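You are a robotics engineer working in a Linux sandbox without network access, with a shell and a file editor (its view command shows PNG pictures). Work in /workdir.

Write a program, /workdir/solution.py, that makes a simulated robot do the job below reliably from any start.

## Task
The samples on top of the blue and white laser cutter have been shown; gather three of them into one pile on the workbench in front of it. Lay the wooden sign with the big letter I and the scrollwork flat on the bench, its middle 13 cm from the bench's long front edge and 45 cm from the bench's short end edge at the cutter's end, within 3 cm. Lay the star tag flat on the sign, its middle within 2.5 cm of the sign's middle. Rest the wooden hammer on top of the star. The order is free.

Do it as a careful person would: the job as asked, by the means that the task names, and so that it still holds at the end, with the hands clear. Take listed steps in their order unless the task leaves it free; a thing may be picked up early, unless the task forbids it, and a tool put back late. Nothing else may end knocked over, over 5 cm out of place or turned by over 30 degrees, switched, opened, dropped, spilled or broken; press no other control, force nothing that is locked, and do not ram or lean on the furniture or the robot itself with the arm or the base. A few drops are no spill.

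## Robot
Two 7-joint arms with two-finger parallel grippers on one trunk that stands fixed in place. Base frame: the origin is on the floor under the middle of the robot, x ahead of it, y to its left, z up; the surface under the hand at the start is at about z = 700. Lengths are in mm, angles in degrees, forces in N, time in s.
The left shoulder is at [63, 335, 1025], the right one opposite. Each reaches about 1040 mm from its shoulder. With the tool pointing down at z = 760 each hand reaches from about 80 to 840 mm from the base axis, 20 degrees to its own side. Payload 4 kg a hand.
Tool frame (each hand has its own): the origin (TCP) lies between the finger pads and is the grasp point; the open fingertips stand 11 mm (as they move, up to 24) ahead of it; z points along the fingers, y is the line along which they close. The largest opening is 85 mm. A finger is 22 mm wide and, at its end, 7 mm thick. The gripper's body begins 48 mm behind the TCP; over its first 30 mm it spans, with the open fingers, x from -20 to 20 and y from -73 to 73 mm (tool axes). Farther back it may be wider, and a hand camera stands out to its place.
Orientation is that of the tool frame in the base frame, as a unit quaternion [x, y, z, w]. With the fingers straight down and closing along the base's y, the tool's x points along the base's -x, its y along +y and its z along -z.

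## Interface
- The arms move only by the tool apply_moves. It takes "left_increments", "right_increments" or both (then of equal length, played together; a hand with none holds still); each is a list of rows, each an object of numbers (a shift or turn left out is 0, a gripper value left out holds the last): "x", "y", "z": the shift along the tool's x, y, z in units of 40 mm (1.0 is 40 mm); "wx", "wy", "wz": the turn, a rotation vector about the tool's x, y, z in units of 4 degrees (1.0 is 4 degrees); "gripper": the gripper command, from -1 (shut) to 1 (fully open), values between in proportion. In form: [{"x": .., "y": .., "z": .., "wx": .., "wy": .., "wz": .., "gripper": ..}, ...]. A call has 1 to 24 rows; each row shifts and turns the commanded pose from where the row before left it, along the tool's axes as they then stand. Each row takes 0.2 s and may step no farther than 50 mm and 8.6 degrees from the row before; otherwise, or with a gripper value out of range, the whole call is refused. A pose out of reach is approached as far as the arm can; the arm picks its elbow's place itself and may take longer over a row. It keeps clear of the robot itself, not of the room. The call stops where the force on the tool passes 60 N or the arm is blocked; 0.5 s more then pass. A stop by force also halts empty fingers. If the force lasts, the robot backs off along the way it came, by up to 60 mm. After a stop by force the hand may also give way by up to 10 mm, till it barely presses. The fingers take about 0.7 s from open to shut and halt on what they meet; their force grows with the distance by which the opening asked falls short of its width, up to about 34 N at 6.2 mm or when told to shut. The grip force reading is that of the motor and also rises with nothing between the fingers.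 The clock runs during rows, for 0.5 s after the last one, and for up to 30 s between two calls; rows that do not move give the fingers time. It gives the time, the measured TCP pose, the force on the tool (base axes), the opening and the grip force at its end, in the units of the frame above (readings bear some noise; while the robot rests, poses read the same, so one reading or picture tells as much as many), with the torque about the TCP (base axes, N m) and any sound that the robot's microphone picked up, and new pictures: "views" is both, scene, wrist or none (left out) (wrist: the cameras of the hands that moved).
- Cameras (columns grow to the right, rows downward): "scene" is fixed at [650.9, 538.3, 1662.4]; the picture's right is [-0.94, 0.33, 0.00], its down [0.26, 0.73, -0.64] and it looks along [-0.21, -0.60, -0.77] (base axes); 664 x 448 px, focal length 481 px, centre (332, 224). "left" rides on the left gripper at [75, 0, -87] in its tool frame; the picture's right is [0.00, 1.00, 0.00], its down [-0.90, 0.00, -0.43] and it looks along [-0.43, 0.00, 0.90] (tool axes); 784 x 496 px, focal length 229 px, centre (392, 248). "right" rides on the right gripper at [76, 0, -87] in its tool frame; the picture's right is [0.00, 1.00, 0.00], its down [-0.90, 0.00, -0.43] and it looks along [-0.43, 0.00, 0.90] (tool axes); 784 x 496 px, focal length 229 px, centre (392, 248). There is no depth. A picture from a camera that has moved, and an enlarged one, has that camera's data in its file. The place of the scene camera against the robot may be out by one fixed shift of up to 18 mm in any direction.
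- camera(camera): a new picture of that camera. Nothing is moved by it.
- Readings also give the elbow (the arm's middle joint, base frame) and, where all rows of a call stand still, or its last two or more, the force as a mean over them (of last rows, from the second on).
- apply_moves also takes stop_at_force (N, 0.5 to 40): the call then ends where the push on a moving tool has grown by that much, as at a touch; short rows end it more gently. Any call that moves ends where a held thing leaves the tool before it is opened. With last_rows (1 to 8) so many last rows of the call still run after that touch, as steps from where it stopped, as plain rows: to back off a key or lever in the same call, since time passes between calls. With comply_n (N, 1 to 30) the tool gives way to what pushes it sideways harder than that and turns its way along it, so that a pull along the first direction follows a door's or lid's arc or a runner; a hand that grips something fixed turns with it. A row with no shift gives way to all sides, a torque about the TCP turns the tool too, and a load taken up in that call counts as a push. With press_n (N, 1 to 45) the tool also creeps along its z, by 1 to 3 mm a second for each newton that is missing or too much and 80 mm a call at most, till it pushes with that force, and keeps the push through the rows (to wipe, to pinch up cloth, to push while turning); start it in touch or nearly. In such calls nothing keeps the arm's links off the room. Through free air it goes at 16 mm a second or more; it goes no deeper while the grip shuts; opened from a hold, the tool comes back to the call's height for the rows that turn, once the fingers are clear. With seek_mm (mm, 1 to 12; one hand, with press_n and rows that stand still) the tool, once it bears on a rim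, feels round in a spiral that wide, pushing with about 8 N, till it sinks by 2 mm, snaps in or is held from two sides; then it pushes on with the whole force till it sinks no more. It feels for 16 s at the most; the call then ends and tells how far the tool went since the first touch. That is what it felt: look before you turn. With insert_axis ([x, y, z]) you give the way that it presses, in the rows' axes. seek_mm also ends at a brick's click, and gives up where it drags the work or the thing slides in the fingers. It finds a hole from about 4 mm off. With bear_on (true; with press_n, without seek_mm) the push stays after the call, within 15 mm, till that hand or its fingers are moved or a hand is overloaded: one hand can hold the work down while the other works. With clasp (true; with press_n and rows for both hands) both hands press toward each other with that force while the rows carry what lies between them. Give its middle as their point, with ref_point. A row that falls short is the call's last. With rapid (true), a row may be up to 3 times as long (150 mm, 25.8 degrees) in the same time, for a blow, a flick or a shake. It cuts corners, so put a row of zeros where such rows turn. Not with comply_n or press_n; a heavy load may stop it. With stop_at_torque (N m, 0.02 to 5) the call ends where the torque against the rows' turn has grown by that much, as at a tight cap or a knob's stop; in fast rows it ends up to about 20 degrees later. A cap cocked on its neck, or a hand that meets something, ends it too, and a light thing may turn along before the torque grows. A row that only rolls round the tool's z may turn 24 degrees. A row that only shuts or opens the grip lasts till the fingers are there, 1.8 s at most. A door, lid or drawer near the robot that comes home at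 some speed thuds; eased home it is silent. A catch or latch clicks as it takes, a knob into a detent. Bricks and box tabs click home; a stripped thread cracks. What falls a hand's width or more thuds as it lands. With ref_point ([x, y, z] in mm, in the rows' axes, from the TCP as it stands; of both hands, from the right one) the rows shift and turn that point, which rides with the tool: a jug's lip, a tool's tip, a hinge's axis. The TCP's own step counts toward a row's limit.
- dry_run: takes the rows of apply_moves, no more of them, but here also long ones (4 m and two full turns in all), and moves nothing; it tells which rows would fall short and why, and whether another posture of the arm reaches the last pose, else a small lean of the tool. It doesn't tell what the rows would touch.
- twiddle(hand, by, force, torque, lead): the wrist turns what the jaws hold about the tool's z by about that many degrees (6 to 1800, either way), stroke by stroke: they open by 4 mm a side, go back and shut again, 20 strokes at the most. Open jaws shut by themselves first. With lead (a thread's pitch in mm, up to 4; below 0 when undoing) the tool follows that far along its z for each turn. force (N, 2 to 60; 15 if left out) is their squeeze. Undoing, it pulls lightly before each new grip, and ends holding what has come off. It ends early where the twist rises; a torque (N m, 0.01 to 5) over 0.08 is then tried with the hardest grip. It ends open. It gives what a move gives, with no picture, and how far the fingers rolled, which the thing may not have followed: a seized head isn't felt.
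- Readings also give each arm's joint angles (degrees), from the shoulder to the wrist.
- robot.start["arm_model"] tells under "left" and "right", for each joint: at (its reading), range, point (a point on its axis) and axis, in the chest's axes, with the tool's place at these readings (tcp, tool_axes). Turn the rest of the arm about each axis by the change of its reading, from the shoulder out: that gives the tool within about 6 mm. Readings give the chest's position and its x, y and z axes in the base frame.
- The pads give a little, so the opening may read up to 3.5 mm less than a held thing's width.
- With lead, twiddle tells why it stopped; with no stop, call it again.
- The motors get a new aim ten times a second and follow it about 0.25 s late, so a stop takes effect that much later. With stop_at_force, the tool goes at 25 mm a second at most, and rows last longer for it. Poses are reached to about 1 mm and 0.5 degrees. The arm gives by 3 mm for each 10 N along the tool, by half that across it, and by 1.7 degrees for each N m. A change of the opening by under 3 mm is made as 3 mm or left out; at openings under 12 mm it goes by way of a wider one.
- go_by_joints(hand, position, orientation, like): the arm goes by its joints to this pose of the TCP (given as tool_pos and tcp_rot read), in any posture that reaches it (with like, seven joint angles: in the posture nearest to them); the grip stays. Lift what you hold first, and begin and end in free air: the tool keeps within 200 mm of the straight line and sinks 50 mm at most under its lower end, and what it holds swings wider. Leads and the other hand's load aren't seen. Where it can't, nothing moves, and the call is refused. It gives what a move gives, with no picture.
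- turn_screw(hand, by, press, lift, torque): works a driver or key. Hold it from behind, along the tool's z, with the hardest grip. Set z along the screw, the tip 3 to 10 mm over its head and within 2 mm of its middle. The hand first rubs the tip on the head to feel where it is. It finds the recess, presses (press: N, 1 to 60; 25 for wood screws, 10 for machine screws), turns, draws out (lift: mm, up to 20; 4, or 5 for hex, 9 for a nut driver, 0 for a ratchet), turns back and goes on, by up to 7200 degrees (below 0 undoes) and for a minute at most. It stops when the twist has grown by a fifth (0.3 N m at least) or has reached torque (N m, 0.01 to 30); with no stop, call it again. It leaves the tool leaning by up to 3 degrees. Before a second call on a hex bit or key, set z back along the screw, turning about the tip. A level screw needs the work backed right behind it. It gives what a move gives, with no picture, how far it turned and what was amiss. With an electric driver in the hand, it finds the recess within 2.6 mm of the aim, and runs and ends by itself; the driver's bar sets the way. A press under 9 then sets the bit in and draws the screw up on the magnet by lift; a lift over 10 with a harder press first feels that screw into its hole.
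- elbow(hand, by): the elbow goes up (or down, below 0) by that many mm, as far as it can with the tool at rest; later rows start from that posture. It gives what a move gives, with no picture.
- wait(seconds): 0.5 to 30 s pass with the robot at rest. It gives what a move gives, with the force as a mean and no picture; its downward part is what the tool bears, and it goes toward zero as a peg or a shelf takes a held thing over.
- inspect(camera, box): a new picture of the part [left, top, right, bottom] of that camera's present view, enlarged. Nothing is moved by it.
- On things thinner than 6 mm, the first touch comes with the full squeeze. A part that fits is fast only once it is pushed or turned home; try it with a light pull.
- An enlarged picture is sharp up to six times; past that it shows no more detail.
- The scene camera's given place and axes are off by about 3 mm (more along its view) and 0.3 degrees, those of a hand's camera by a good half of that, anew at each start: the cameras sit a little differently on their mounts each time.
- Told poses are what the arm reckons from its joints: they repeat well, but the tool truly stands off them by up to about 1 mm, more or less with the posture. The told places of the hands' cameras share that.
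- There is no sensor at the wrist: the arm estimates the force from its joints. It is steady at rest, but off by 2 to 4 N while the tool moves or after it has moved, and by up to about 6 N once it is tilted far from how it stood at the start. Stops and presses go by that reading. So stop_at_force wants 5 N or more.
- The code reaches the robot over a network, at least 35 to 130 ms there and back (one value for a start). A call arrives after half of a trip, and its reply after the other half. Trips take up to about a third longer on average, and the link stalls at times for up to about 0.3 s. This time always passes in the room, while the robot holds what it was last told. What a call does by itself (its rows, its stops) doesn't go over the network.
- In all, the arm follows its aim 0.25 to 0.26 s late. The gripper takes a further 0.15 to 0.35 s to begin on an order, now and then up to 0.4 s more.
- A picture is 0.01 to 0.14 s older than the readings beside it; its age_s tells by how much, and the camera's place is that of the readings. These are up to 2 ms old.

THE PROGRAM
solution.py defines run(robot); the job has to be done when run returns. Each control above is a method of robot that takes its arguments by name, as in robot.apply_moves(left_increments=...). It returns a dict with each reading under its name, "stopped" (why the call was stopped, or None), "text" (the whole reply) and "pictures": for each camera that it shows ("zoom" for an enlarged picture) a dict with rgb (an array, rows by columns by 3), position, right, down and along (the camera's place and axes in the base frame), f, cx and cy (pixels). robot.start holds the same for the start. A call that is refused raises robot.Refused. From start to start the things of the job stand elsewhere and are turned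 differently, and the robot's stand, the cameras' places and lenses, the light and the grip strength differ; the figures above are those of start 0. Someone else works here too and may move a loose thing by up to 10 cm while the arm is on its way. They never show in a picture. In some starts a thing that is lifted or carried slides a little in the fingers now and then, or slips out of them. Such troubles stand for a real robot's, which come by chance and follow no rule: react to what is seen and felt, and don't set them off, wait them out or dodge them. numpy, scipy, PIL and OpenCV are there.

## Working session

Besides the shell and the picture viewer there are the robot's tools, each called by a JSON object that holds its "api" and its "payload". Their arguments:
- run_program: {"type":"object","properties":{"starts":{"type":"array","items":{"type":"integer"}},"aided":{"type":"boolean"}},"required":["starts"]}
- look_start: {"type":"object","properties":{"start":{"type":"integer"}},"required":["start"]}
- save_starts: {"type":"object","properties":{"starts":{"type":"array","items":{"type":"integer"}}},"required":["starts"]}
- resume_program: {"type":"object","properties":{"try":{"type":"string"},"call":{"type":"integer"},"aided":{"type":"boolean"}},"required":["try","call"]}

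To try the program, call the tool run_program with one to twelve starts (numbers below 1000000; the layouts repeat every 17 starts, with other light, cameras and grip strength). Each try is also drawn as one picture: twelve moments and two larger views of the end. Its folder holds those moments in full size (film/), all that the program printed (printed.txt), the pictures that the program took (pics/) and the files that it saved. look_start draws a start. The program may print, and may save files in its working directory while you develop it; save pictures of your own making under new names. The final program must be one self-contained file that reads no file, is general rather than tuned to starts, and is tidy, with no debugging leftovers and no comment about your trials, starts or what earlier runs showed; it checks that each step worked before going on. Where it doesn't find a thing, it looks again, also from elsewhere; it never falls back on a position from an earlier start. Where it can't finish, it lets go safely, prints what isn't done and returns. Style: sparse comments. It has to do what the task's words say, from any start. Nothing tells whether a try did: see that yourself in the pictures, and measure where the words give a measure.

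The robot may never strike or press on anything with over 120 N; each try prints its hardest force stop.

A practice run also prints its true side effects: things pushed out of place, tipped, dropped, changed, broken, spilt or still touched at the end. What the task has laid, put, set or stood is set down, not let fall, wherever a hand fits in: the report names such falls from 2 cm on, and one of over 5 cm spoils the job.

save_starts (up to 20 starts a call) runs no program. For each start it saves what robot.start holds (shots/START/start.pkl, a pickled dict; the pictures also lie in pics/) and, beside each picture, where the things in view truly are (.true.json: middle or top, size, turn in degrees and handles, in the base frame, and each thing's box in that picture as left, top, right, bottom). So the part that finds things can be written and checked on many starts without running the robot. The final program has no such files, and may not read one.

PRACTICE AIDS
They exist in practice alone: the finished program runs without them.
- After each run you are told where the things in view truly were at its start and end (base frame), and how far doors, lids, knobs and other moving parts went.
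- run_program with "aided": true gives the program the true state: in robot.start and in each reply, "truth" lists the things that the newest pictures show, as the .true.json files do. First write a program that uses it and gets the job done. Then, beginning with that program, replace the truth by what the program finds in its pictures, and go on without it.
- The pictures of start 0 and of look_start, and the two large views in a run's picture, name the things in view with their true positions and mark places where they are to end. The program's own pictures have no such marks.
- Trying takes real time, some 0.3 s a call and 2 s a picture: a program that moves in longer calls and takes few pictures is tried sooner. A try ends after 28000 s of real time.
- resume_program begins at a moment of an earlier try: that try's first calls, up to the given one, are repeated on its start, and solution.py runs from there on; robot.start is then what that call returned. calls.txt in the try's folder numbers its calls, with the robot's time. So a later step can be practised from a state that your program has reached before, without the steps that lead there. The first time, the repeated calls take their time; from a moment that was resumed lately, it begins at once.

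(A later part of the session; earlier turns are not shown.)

View /workdir/view/a.png

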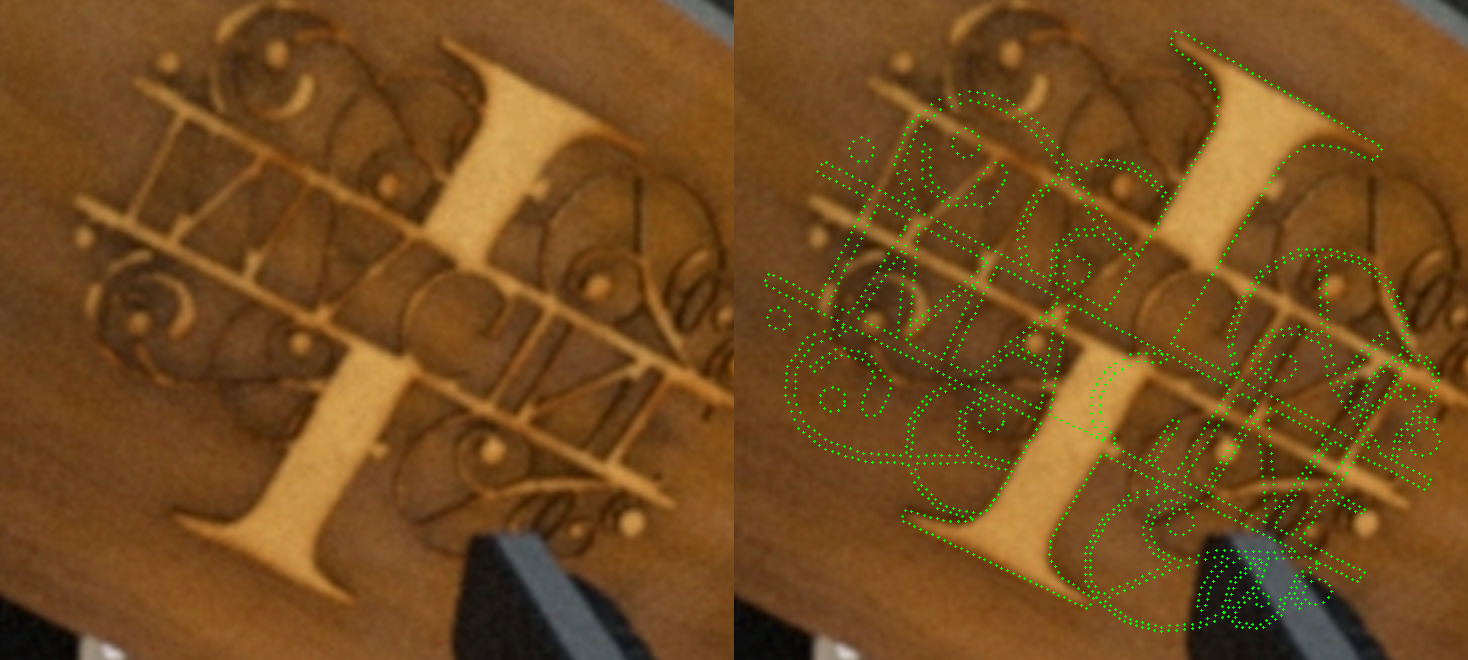

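```bash
cd /workdir && ls dev runs && wc -l dev/see.py dev/act.py && cat dev/see.py
```

```text
dev:
act.py
act_v1.py
base.py
ev.sh
exp1.py
exp2.py
exp3.py
exp4.py
geo.py
mk.sh
mont.py
see.py
sheet.py
t1.py
t2.py
t3.py
t4.py
wrap.py

runs:
002_start0
003_start0
004_start3
005_start3
006_start20
006_start3
007_start3
008_start0
009_start0
009_start17
009_start34
010_start17
010_start18
010_start19
010_start22
011_start20
012_start19
012_start21
012_start23
012_start24
013_start19
013_start21
013_start23
013_start24
014_start0
014_start25
014_start26
014_start27
014_start28
014_start29
014_start3
014_start30
014_start31
014_start32
014_start33
015_start17
015_start21
015_start23
015_start24
015_start27
015_start29
016_start17
016_start21
016_start23
016_start27
016_start29
016_start32
  411 dev/see.py
  649 dev/act.py
 1060 total
"""Pile the monogram sign, the star tag and the wooden hammer on the bench before the laser cutter.

Lengths are in mm and angles in degrees, in the robot's base frame.
"""
from collections import Counter
from contextlib import suppress
from dataclasses import dataclass, replace
from itertools import product

import cv2
import numpy as np
from scipy import fft
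from scipy.spatial.transform import Rotation

FROM_FRONT_EDGE, FROM_END_EDGE = 130.0, 450.0
NOMINAL_BENCH_Z = 700.0
CUTTER_HEIGHT = 250.0
UP = np.array([0.0, 0.0, 1.0])


class Unfinished(Exception):
    """The job cannot be carried on."""


def heading(angle):
    return np.array([np.cos(np.radians(angle)), np.sin(np.radians(angle)), 0.0])


def azimuth(vector):
    return np.degrees(np.arctan2(vector[1], vector[0]))


def about_z(angle):
    return np.column_stack([heading(angle), heading(angle + 90), UP])


def wrap(angle, period=360):
    return (angle + period / 2) % period - period / 2


def apart(a, b):
    return float(np.hypot(a[0] - b[0], a[1] - b[1]))


def at_height(point, z):
    return np.array([point[0], point[1], z])


# ---------------------------------------------------------------- shapes

class Shape:
    """The top face of a flat thing: points on its rim with their normals, and points inside it."""

    SCALE, HALF = 4, 125

    def __init__(self, name, thickness, polygons, strokes=(), period=360, two_faced=True):
        self.name, self.thickness, self.period = name, thickness, period
        self.faces = (1, -1) if two_faced else (1,)
        mask = np.zeros((2 * self.HALF * self.SCALE,) * 2, np.uint8)
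        for polygon in polygons:
            cv2.fillPoly(mask, [self.cells(np.reshape(polygon, (-1, 2)))], 1)
        for width, *line in strokes:
            cv2.polylines(mask, [self.cells(np.reshape(line, (-1, 2)))], False, 1,
                          round(width * self.SCALE) - 1)
        contours = cv2.findContours(mask, cv2.RETR_LIST, cv2.CHAIN_APPROX_NONE)[0]
        rim = np.vstack([c[::2 * self.SCALE, 0] for c in contours if len(c) > 10 * self.SCALE])
        slope_v, slope_u = np.gradient(cv2.GaussianBlur(mask.astype(np.float32), (0, 0), 2.5))
        normals = -np.dstack([slope_u, slope_v])[rim[:, 1], rim[:, 0]]
        normals /= np.linalg.norm(normals, axis=1, keepdims=True) + 1e-9
        core = np.argwhere(cv2.distanceTransform(mask, cv2.DIST_L2, 3) > 4 * self.SCALE)[::97, ::-1]
        self.rim, self.core = (np.pad(p / self.SCALE - self.HALF, ((0, 0), (0, 1))) for p in (rim, core))
        self.normals = np.pad(normals, ((0, 0), (0, 1)))
        self.gap = cv2.distanceTransform(1 - mask, cv2.DIST_L2, 3) / self.SCALE
        self.radius = np.linalg.norm(self.rim, axis=1).max()

    def cells(self, points):
        return np.round((points + self.HALF) * self.SCALE).astype(np.int32)

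    def gap_to(self, points):
        cells = np.clip(self.cells(points[..., :2]), 0, len(self.gap) - 1)
        return self.gap[cells[..., 1], cells[..., 0]]


def make_sign():
    """Origin in the sign's middle, the first axis toward the top of the I."""
    half_stem = [(6, 10.5), (57, 10.5), (63, 11), (68, 14), (71.5, 20.5), (73.3, 32.5), (77, 32.5)]
    top = [(u, 1 + v) for u, v in half_stem] + [(u, 1 - v) for u, v in half_stem[::-1]]
    foot = [(min(-u, -30), v) for u, v in top]
    bars = [[(u - 1.7, -100.5), (u + 1.7, -100.5), (u + 1.7, 100.5), (u - 1.7, 100.5)] for u in (4.1, -29.8)]
    letters = [
        (3.2, 2, 83.5, -28, 83.5), (2.4, -28, 74, 2, 71), (3, 2, 71, -27, 59), (2.3, -27, 59, 2, 46.5),
        (3.2, 2, 46.5, -28, 44.5), (2.3, -28, 35, 2, 23.5), (3.2, 2, 23.5, -28, 12), (2, -16, 30, -16, 16.5),
        (2.8, 1, -10, -2, -3, -8, 1, -13, 2, -18, 1, -24, -3, -27, -10), (2.6, -14, -23.3, -26, -23.3),
        (3.2, 2, -33.5, -28, -33.5), (2.2, 2, -42.8, -28, -42.8), (3.2, 2, -43, -27, -66),
        (2.2, 2, -66.3, -28, -66.3), (3.2, 2, -75.3, -28, -75.3), (2.2, -11.7, -76, -11.7, -88)]
    scrolls = [
        (1.7, 7, -31, 14, -24, 23.5, -21, 34.5, -21.5, 43.5, -27, 47.5, -35, 49.5, -44, 47.5, -55,
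         41, -65, 31.5, -72, 21.5, -74, 12.5, -71),
        (2.3, 46, -33.5, 26.5, -48, 17.5, -57, 12, -69, 6, -80.5),
        (2.2, 26, -48, 25.5, -40, 21.5, -34, 15.5, -32.5, 10.5, -35, 9.5, -40),
        (2.8, 35, -62.5, 28.5, -60, 21.5, -60, 15.5, -63),
        (1.4, 13.5, -69, 23.5, -66.5, 31.5, -69, 35, -76, 32.5, -82.5, 26.5, -85.5, 21, -83.5),
        (1.4, 7, -86.5, 12.5, -83.5, 18.5, -84.5, 21, -89.5),
        (1.8, 39, 11.5, 41.5, 18.5, 42.5, 25, 39.5, 34, 32.5, 41, 22.5, 45, 13.5, 44, 6, 38),
        (2.6, 21.5, 11.5, 24.5, 23.5, 33.5, 40, 39, 53, 40.5, 64, 38.5, 73, 32.5, 79.5, 24.5, 83,
         14.5, 82, 8, 75),
        (1.5, 23.5, 24, 20.5, 30, 13.5, 33, 7.5, 30),
        (2.3, 21.5, 77.5, 13.5, 73, 11.5, 65, 15.5, 58.5), (6, 17, 58, 24, 57.5),
        (8.2, 14.3, -41.8, 14.3, -41.8), (8.4, 14.6, -91.6, 14.6, -91.6), (4.8, 24.5, -78, 24.5, -78),
        (7.6, 11.4, 24.7, 11.4, 24.7), (7.6, 27.2, 68.5, 27.2, 68.5), (6.4, 12.9, 92.6, 12.9, 92.6)]
    mirrored = [(width, *(np.reshape(line, (-1, 2)) * (-1, 1) - (25.5, 0)).ravel())
                for width, *line in scrolls]
    return Shape("sign", 3, [top, foot, *bars], letters + scrolls + mirrored)


SIGN = make_sign()
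STAR = Shape("star", 3, [[heading(36 * k)[:2] * (41.8 if k % 2 else 81.0) for k in range(10)]],
             period=72, two_faced=False)
HAMMER = Shape("hammer", 16, [
    [(66, -11.5), (-85, -11.5), (-91.5, -9), (-95, -3), (-95, 3), (-91.5, 9), (-85, 11.5), (66, 11.5)],
    [(71, 40.5), (78, 42.3), (86, 43), (93, 41.5), (93, 22), (95.7, 9), (96, 1), (93.3, -9), (87.3, -26),
     (80.7, -49.5), (74.5, -50.5), (70.5, -29), (67.5, -15), (65, -6), (65, 6), (67, 19)]])
PILE = (SIGN, STAR, HAMMER)


@dataclass
class Sighting:
    """Where a thing's top face is; its axes are left-handed if it lies upside down."""
    shape: Shape
    middle: np.ndarray
    axes: np.ndarray
    quality: float = 0.0
    shown: float = 0.0
    view: "View" = None
    colour: np.ndarray = None

    @property
    def yaw(self):
        return azimuth(self.axes[:, 0])

    @property
    def base(self):
        return self.middle[2] - self.shape.thickness

    def place_of(self, local):
        return self.middle + np.asarray(local) @ self.axes.T

    def gap_to(self, points):
        return self.shape.gap_to((points - self.middle) @ self.axes)


# ---------------------------------------------------------------- pictures

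# Half of the open gripper's outline in its own camera's picture, in pixels from the centre.
GRIPPER_OUTLINE = np.array([(0, 144), (58, 144), (86, 160), (96, 137), (88, 102), (68, 72), (68, 22),
                            (108, 22), (146, 72), (156, 90), (228, 100), (400, 242), (400, 260), (0, 260)])


class View:
    """A hand camera's picture, taken with open jaws."""

    def __init__(self, picture, mount_error=(0, 0, 0)):
        self.rgb = np.asarray(picture["rgb"], np.float32)
        self.axes = np.column_stack([picture[key] for key in ("right", "down", "along")])
        self.eye = np.asarray(picture["position"], float) + self.axes @ mount_error
        self.f, self.centre = picture["f"], np.array([picture["cx"], picture["cy"]]) - 0.5
        self.clear = np.ones(self.rgb.shape[:2], np.float32)
        for side in (1, -1):
            outline = GRIPPER_OUTLINE * (side, 1) * self.f / 229 + self.centre
            cv2.fillPoly(self.clear, [outline.astype(np.int32)], 0)

    def project(self, points):
        local = (points - self.eye) @ self.axes
        return self.centre + self.f * local[..., :2] / np.maximum(local[..., 2:], 1)

    def sample(self, image, points):
        pixels = self.project(points).astype(np.float32)
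        values = cv2.remap(image, pixels.reshape(len(pixels), -1, 2), None, cv2.INTER_LINEAR)
        return values.reshape(points.shape[:-1] + image.shape[2:])

    def colours(self, points):
        return self.sample(self.rgb, points)

    def shows(self, points):
        return self.sample(self.clear, points) > 0.99


def plane_grid(low, high, z, step):
    x, y = np.meshgrid(np.arange(low[0], high[0], step), np.arange(low[1], high[1], step), indexing="ij")
    return np.dstack([x, y, np.full(x.shape, float(z))])


def edge_field(view, grid, step):
    """Edge directions on a plane, as complex numbers of twice the angle and of size up to one."""
    image = cv2.GaussianBlur(np.log(view.colours(grid) + 40), (0, 0), 0.7)
    along_x, along_y = np.gradient(image, step, axis=(0, 1))
    slope = along_x + 1j * along_y
    square, power = (slope ** 2).sum(2), (np.abs(slope) ** 2).sum(2)
    shown = cv2.erode(view.shows(grid).astype(np.uint8), np.ones((5, 5), np.uint8))
    field = square / (power + 0.06 ** 2) * shown
    return cv2.GaussianBlur(field.real, (0, 0), 1.5 / step) + 1j * cv2.GaussianBlur(field.imag, (0, 0), 1.5 / step)


def rough_matches(view, shape, centre, z, reach, count=4):
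    """The likeliest poses of a shape on the plane z, within reach of centre."""
    step = 2.0
    span = np.broadcast_to(reach, 2) + shape.radius
    grid = plane_grid(centre[:2] - span, centre[:2] + span, z, step)
    size = [fft.next_fast_len(n) for n in grid.shape[:2]]
    spectrum = fft.fft2(edge_field(view, grid, step).astype(np.complex64), size)
    border = int(shape.radius / step)
    inner = np.s_[border:grid.shape[0] - border, border:grid.shape[1] - border]
    peaks = []
    for face in shape.faces:
        for yaw in range(0, shape.period, 3):
            axes = about_z(yaw) * (1, face, 1)
            cells = np.round(shape.rim @ axes.T / step).astype(int)
            kernel = np.zeros(size, np.complex64)
            np.add.at(kernel, (cells[:, 0], cells[:, 1]), (shape.normals @ axes.T @ (1, 1j, 0)) ** 2)
            score = fft.ifft2(spectrum * fft.fft2(kernel).conj()).real[inner] / len(cells)
            best = np.unravel_index(score.argmax(), score.shape)
            peaks.append(Sighting(shape, grid[inner][best], axes, float(score[best])))
    distinct = []
    for peak in sorted(peaks, key=lambda p: -p.quality):
        if len(distinct) < count and all(
                np.abs(peak.place_of((50, 50, 0)) - other.place_of((50, 50, 0))).max() > 12 for other in distinct):
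            distinct.append(peak)
    return distinct


def fit_rim(view, rim, normals, tangents, colour, slack, ranges):
    """Move a rim onto the edges where its colour ends.

    slack is how far it may be off: three shifts, three turns about its middle and an even swelling.
    Gives these seven and the share of the rim that then lies on an edge.
    """
    pivot, slack = rim.mean(0), np.asarray(slack, float)

    def moved(x, offsets=0.0):
        points = rim + normals * (x[6] + offsets)
        return pivot + x[:3] + (points - pivot) @ Rotation.from_rotvec(x[3:6], degrees=True).as_matrix().T

    pixel = np.median((rim - view.eye) @ view.axes[:, 2]) / view.f
    across = (view.project(rim + tangents) - view.project(rim))[:, ::-1] * (1, -1)
    across *= pixel / np.linalg.norm(across, axis=1, keepdims=True)
    x = np.zeros(7)
    for reach in ranges:
        offsets = np.linspace(-reach, reach, 25)
        inside, outside = (
            np.linalg.norm(view.colours(moved(x, (offsets + side)[:, None, None])) - colour, axis=2)
            for side in (-0.8 * pixel, 0.8 * pixel))
        rise = outside - inside - 0.2 * inside
        best = (rise * (1 - 0.3 * (offsets[:, None] / reach) ** 2)).argmax(0)
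        on_edge = (rise.max(0) > 0.05 * np.linalg.norm(colour)) & (best > 0) & (best < len(offsets) - 1)
        edge = view.project(moved(x, offsets[best, None]))

        def misses(x):
            return ((view.project(moved(x)) - edge) * across).sum(1)

        for _ in range(3):
            miss = misses(x)
            jacobian = np.column_stack([(misses(x + 0.01 * d) - miss) / 0.01 for d in np.diag(slack)])
            weight = on_edge / (1 + (3 * miss / reach) ** 2) ** 2 * 60 / len(rim)
            weighted = jacobian.T * weight
            x = x - slack * np.linalg.solve(weighted @ jacobian + np.eye(7), weighted @ miss + x / slack)
    return x, float(np.mean(on_edge & (np.abs(misses(x)) < 0.35 + 0.4 * pixel)))


def refine(view, guess, covers=()):
    """Fit a rough pose to the picture, leaving out what the fingers and the covering things hide."""
    shape = guess.shape

    def uncovered(points):
        free = np.ones(len(points), bool)
        for cover in covers:
            free &= cover.gap_to(points) > 3 + 0.6 * cover.shape.thickness
        return free

    rim, core = guess.place_of(shape.rim), guess.place_of(shape.core)
    free = uncovered(rim)
    shown, core = free & view.shows(rim), core[view.shows(core)]
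    if shown.mean() < 0.15 or len(core) < 5:
        return replace(guess, quality=0.0)
    rim, normals, pivot = rim[shown], shape.normals[shown] @ guess.axes.T, rim[shown].mean(0)
    colour = np.median(view.colours(core), axis=0)
    x, on_edge = fit_rim(view, rim, normals, np.cross(UP, normals), colour,
                         (10, 10, 1.5, 1, 1, 5, 1), (4, 3, 2, 2, 2))
    turn = Rotation.from_rotvec(x[3:6], degrees=True).as_matrix()
    middle, core = (pivot + x[:3] + (points - pivot) @ turn.T for points in (guess.middle, core))
    solid = np.mean(like(view.colours(core), colour) | ~uncovered(core))
    wooden = colour[0] > 0.9 * colour[1] and colour[2] < 0.85 * colour[0]
    return Sighting(shape, middle, turn @ guess.axes, on_edge * solid ** 3 * wooden,
                    shown.sum() / free.sum(), view, colour)


def like(colours, colour):
    """Which colours are this one, in light or in shade."""
    light = colours @ colour / (colour @ colour + 1)
    tint = np.linalg.norm(colours - light[..., None] * colour, axis=-1)
    return (light > 0.4) & (tint < 0.13 * np.linalg.norm(colours, axis=-1))


def detect(view, shape, centre, level, reach, covers=()):
    """The best fit of a thing that lies on the given level near centre."""
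    guesses = rough_matches(view, shape, np.asarray(centre), level + shape.thickness, reach)
    return max((refine(view, guess, covers) for guess in guesses), key=lambda seen: seen.quality * seen.shown)


def mount_error(picture, tcp, axes):
    """How far a hand camera sits off its given place, in its own axes, judged by the open fingertips."""
    view = View(picture)
    tip = [(x, 42.6, 11.0, 0, 0, 1, 1, 0, 0) for x in np.linspace(-7, 7, 15)]
    flank = [(-11.0, 42.6, z, -1, 0, 0, 0, 0, 1) for z in np.linspace(-18, 6, 20)]
    model = np.array(tip + flank).reshape(-1, 3, 3)
    model = np.vstack([model, model * (1, -1, 1)]) @ axes.T
    pads = np.array([(x, y, z) for x in (-3, 0, 3) for y in (-42.6, 42.6) for z in (-10, -5, 0)])
    colour = np.median(view.colours(tcp + pads @ axes.T), axis=0)
    fits = [fit_rim(view, tcp + model[:, 0] + view.axes[:, 0] * shift, model[:, 1], model[:, 2], colour,
                    (5, 5, 5, 0.01, 0.01, 0.01, 0.01), (8, 6, 4, 3, 2)) + (shift,) for shift in (0, -3, 3)]
    x, quality, shift = max(fits, key=lambda fit: fit[1])
    return -(x[:3] @ view.axes + (shift, 0, 0)), quality


def surface_height(first, second, low, high, heights):
    """The height at which two views of the same flat region agree best."""
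    def agreement(z):
        grid = plane_grid(low, high, z, 2.0)
        shown = first.shows(grid) & second.shows(grid)
        detail = []
        for view in (first, second):
            warmth = view.colours(grid) @ np.float32([1, 0, -1])
            detail.append((cv2.GaussianBlur(warmth, (0, 0), 1) - cv2.GaussianBlur(warmth, (0, 0), 5))[shown])
        return np.corrcoef(*detail)[0, 1]

    coarse = max(heights, key=agreement)
    return max(np.arange(coarse - 5, coarse + 5.1), key=agreement)


def fit_line(a, b):
    """Slope, offset and share of inliers of b against a."""
    pairs = np.random.default_rng(0).integers(len(a), size=(200, 2))
    pairs = pairs[np.abs(a[pairs[:, 0]] - a[pairs[:, 1]]) > 30]
    inliers = max((np.abs(np.polyval(np.polyfit(a[pair], b[pair], 1), a) - b) < 3 for pair in pairs),
                  key=np.sum, default=np.zeros(len(a), bool))
    return (*np.polyfit(a[inliers], b[inliers], 1), inliers.mean()) if inliers.any() else (0, 0, 0)


@dataclass
class Bench:
    corner: np.ndarray
    inward: np.ndarray
    along: np.ndarray
    cutter_front: float = 0.0
    bare_depth: float = 0.0

    def point(self, depth, length):
        return self.corner + depth * self.inward + length * self.along

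    def coordinates(self, points):
        return (points - self.corner) @ self.inward, (points - self.corner) @ self.along


def measure_bench(view, z):
    """The bench's front corner at the cutter's end and the cutter's place, or None if not clearly seen."""
    step = 2.0
    grid = plane_grid(view.eye[:2] - (300, 800), view.eye[:2] + (450, 800), z, step)
    colours, shown = cv2.GaussianBlur(view.colours(grid), (0, 0), 0.8), view.shows(grid)
    red, green, blue = np.moveaxis(colours + 5, 2, 0)
    warmth = (red - blue) / (red + blue)
    painted = shown & (warmth < -0.45) & (blue > 1.2 * green) & (blue > 50)
    painted = cv2.morphologyEx(painted.astype(np.uint8), cv2.MORPH_OPEN, np.ones((7, 7), np.uint8))
    warm = shown & (warmth > 0.3) & (red > 45)
    if painted.sum() < 2000 or warm.sum() < 2000:
        return None

    def largest(mask):
        _, labels, stats, _ = cv2.connectedComponentsWithStats(mask.astype(np.uint8), connectivity=4)
        return labels == 1 + stats[1:, cv2.CC_STAT_AREA].argmax()

    face = grid[largest(painted)]
    before = shown & (grid[..., 0] < face[:, 0].min() - 60)
    tone = np.percentile(warmth[before & warm], 60) if (before & warm).any() else 1
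    wood = before & (warmth > 0.7 * tone) & (red > 45)
    wood = cv2.morphologyEx(wood.astype(np.uint8), cv2.MORPH_OPEN, np.ones((3, 3), np.uint8))
    if wood.sum() < 2000:
        return None
    wood = largest(wood)
    columns = np.flatnonzero(wood.sum(0) > 20)
    rows = np.flatnonzero(wood.sum(1) > 100)[5:]
    if len(columns) < 100 or len(rows) < 30:
        return None
    slope, offset, share = fit_line(grid[0, columns, 1], grid[wood[:, columns].argmax(0), columns, 0] - step / 2)
    corners = []
    for side in (1, -1):
        ends = (wood.shape[1] - 1 - wood[rows, ::-1].argmax(1)) if side > 0 else wood[rows].argmax(1)
        last = grid[rows, ends] + (0, side * step / 2, 0)
        beyond = last + (0, side * 25, 0)
        end_slope, end_offset, end_share = fit_line(last[:, 0], last[:, 1])
        within = view.shows(beyond).mean() > 0.7 and np.abs(beyond[:, 1] - view.eye[1]).max() < 800
        if within and min(share, end_share) > 0.6 and abs(slope + end_slope) < 0.06:
            y = (end_offset + end_slope * offset) / (1 - slope * end_slope)
            corners.append((np.array([slope * y + offset, y, z]), side))
    if not corners:
        return None
    corner, side = min(corners, key=lambda c: apart(c[0], face.mean(0)))
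    yaw = -np.degrees(np.arctan(slope))
    bench = Bench(corner, heading(yaw), heading(yaw - 90 * side))
    depth, length = bench.coordinates(grid[wood])
    near_goal = depth[np.abs(length - FROM_END_EDGE) < 200]
    return replace(bench, cutter_front=np.percentile(bench.coordinates(face)[0], 0.5) - 25,
                   bare_depth=np.percentile(near_goal, 99.5) if len(near_goal) else 0.0)
```

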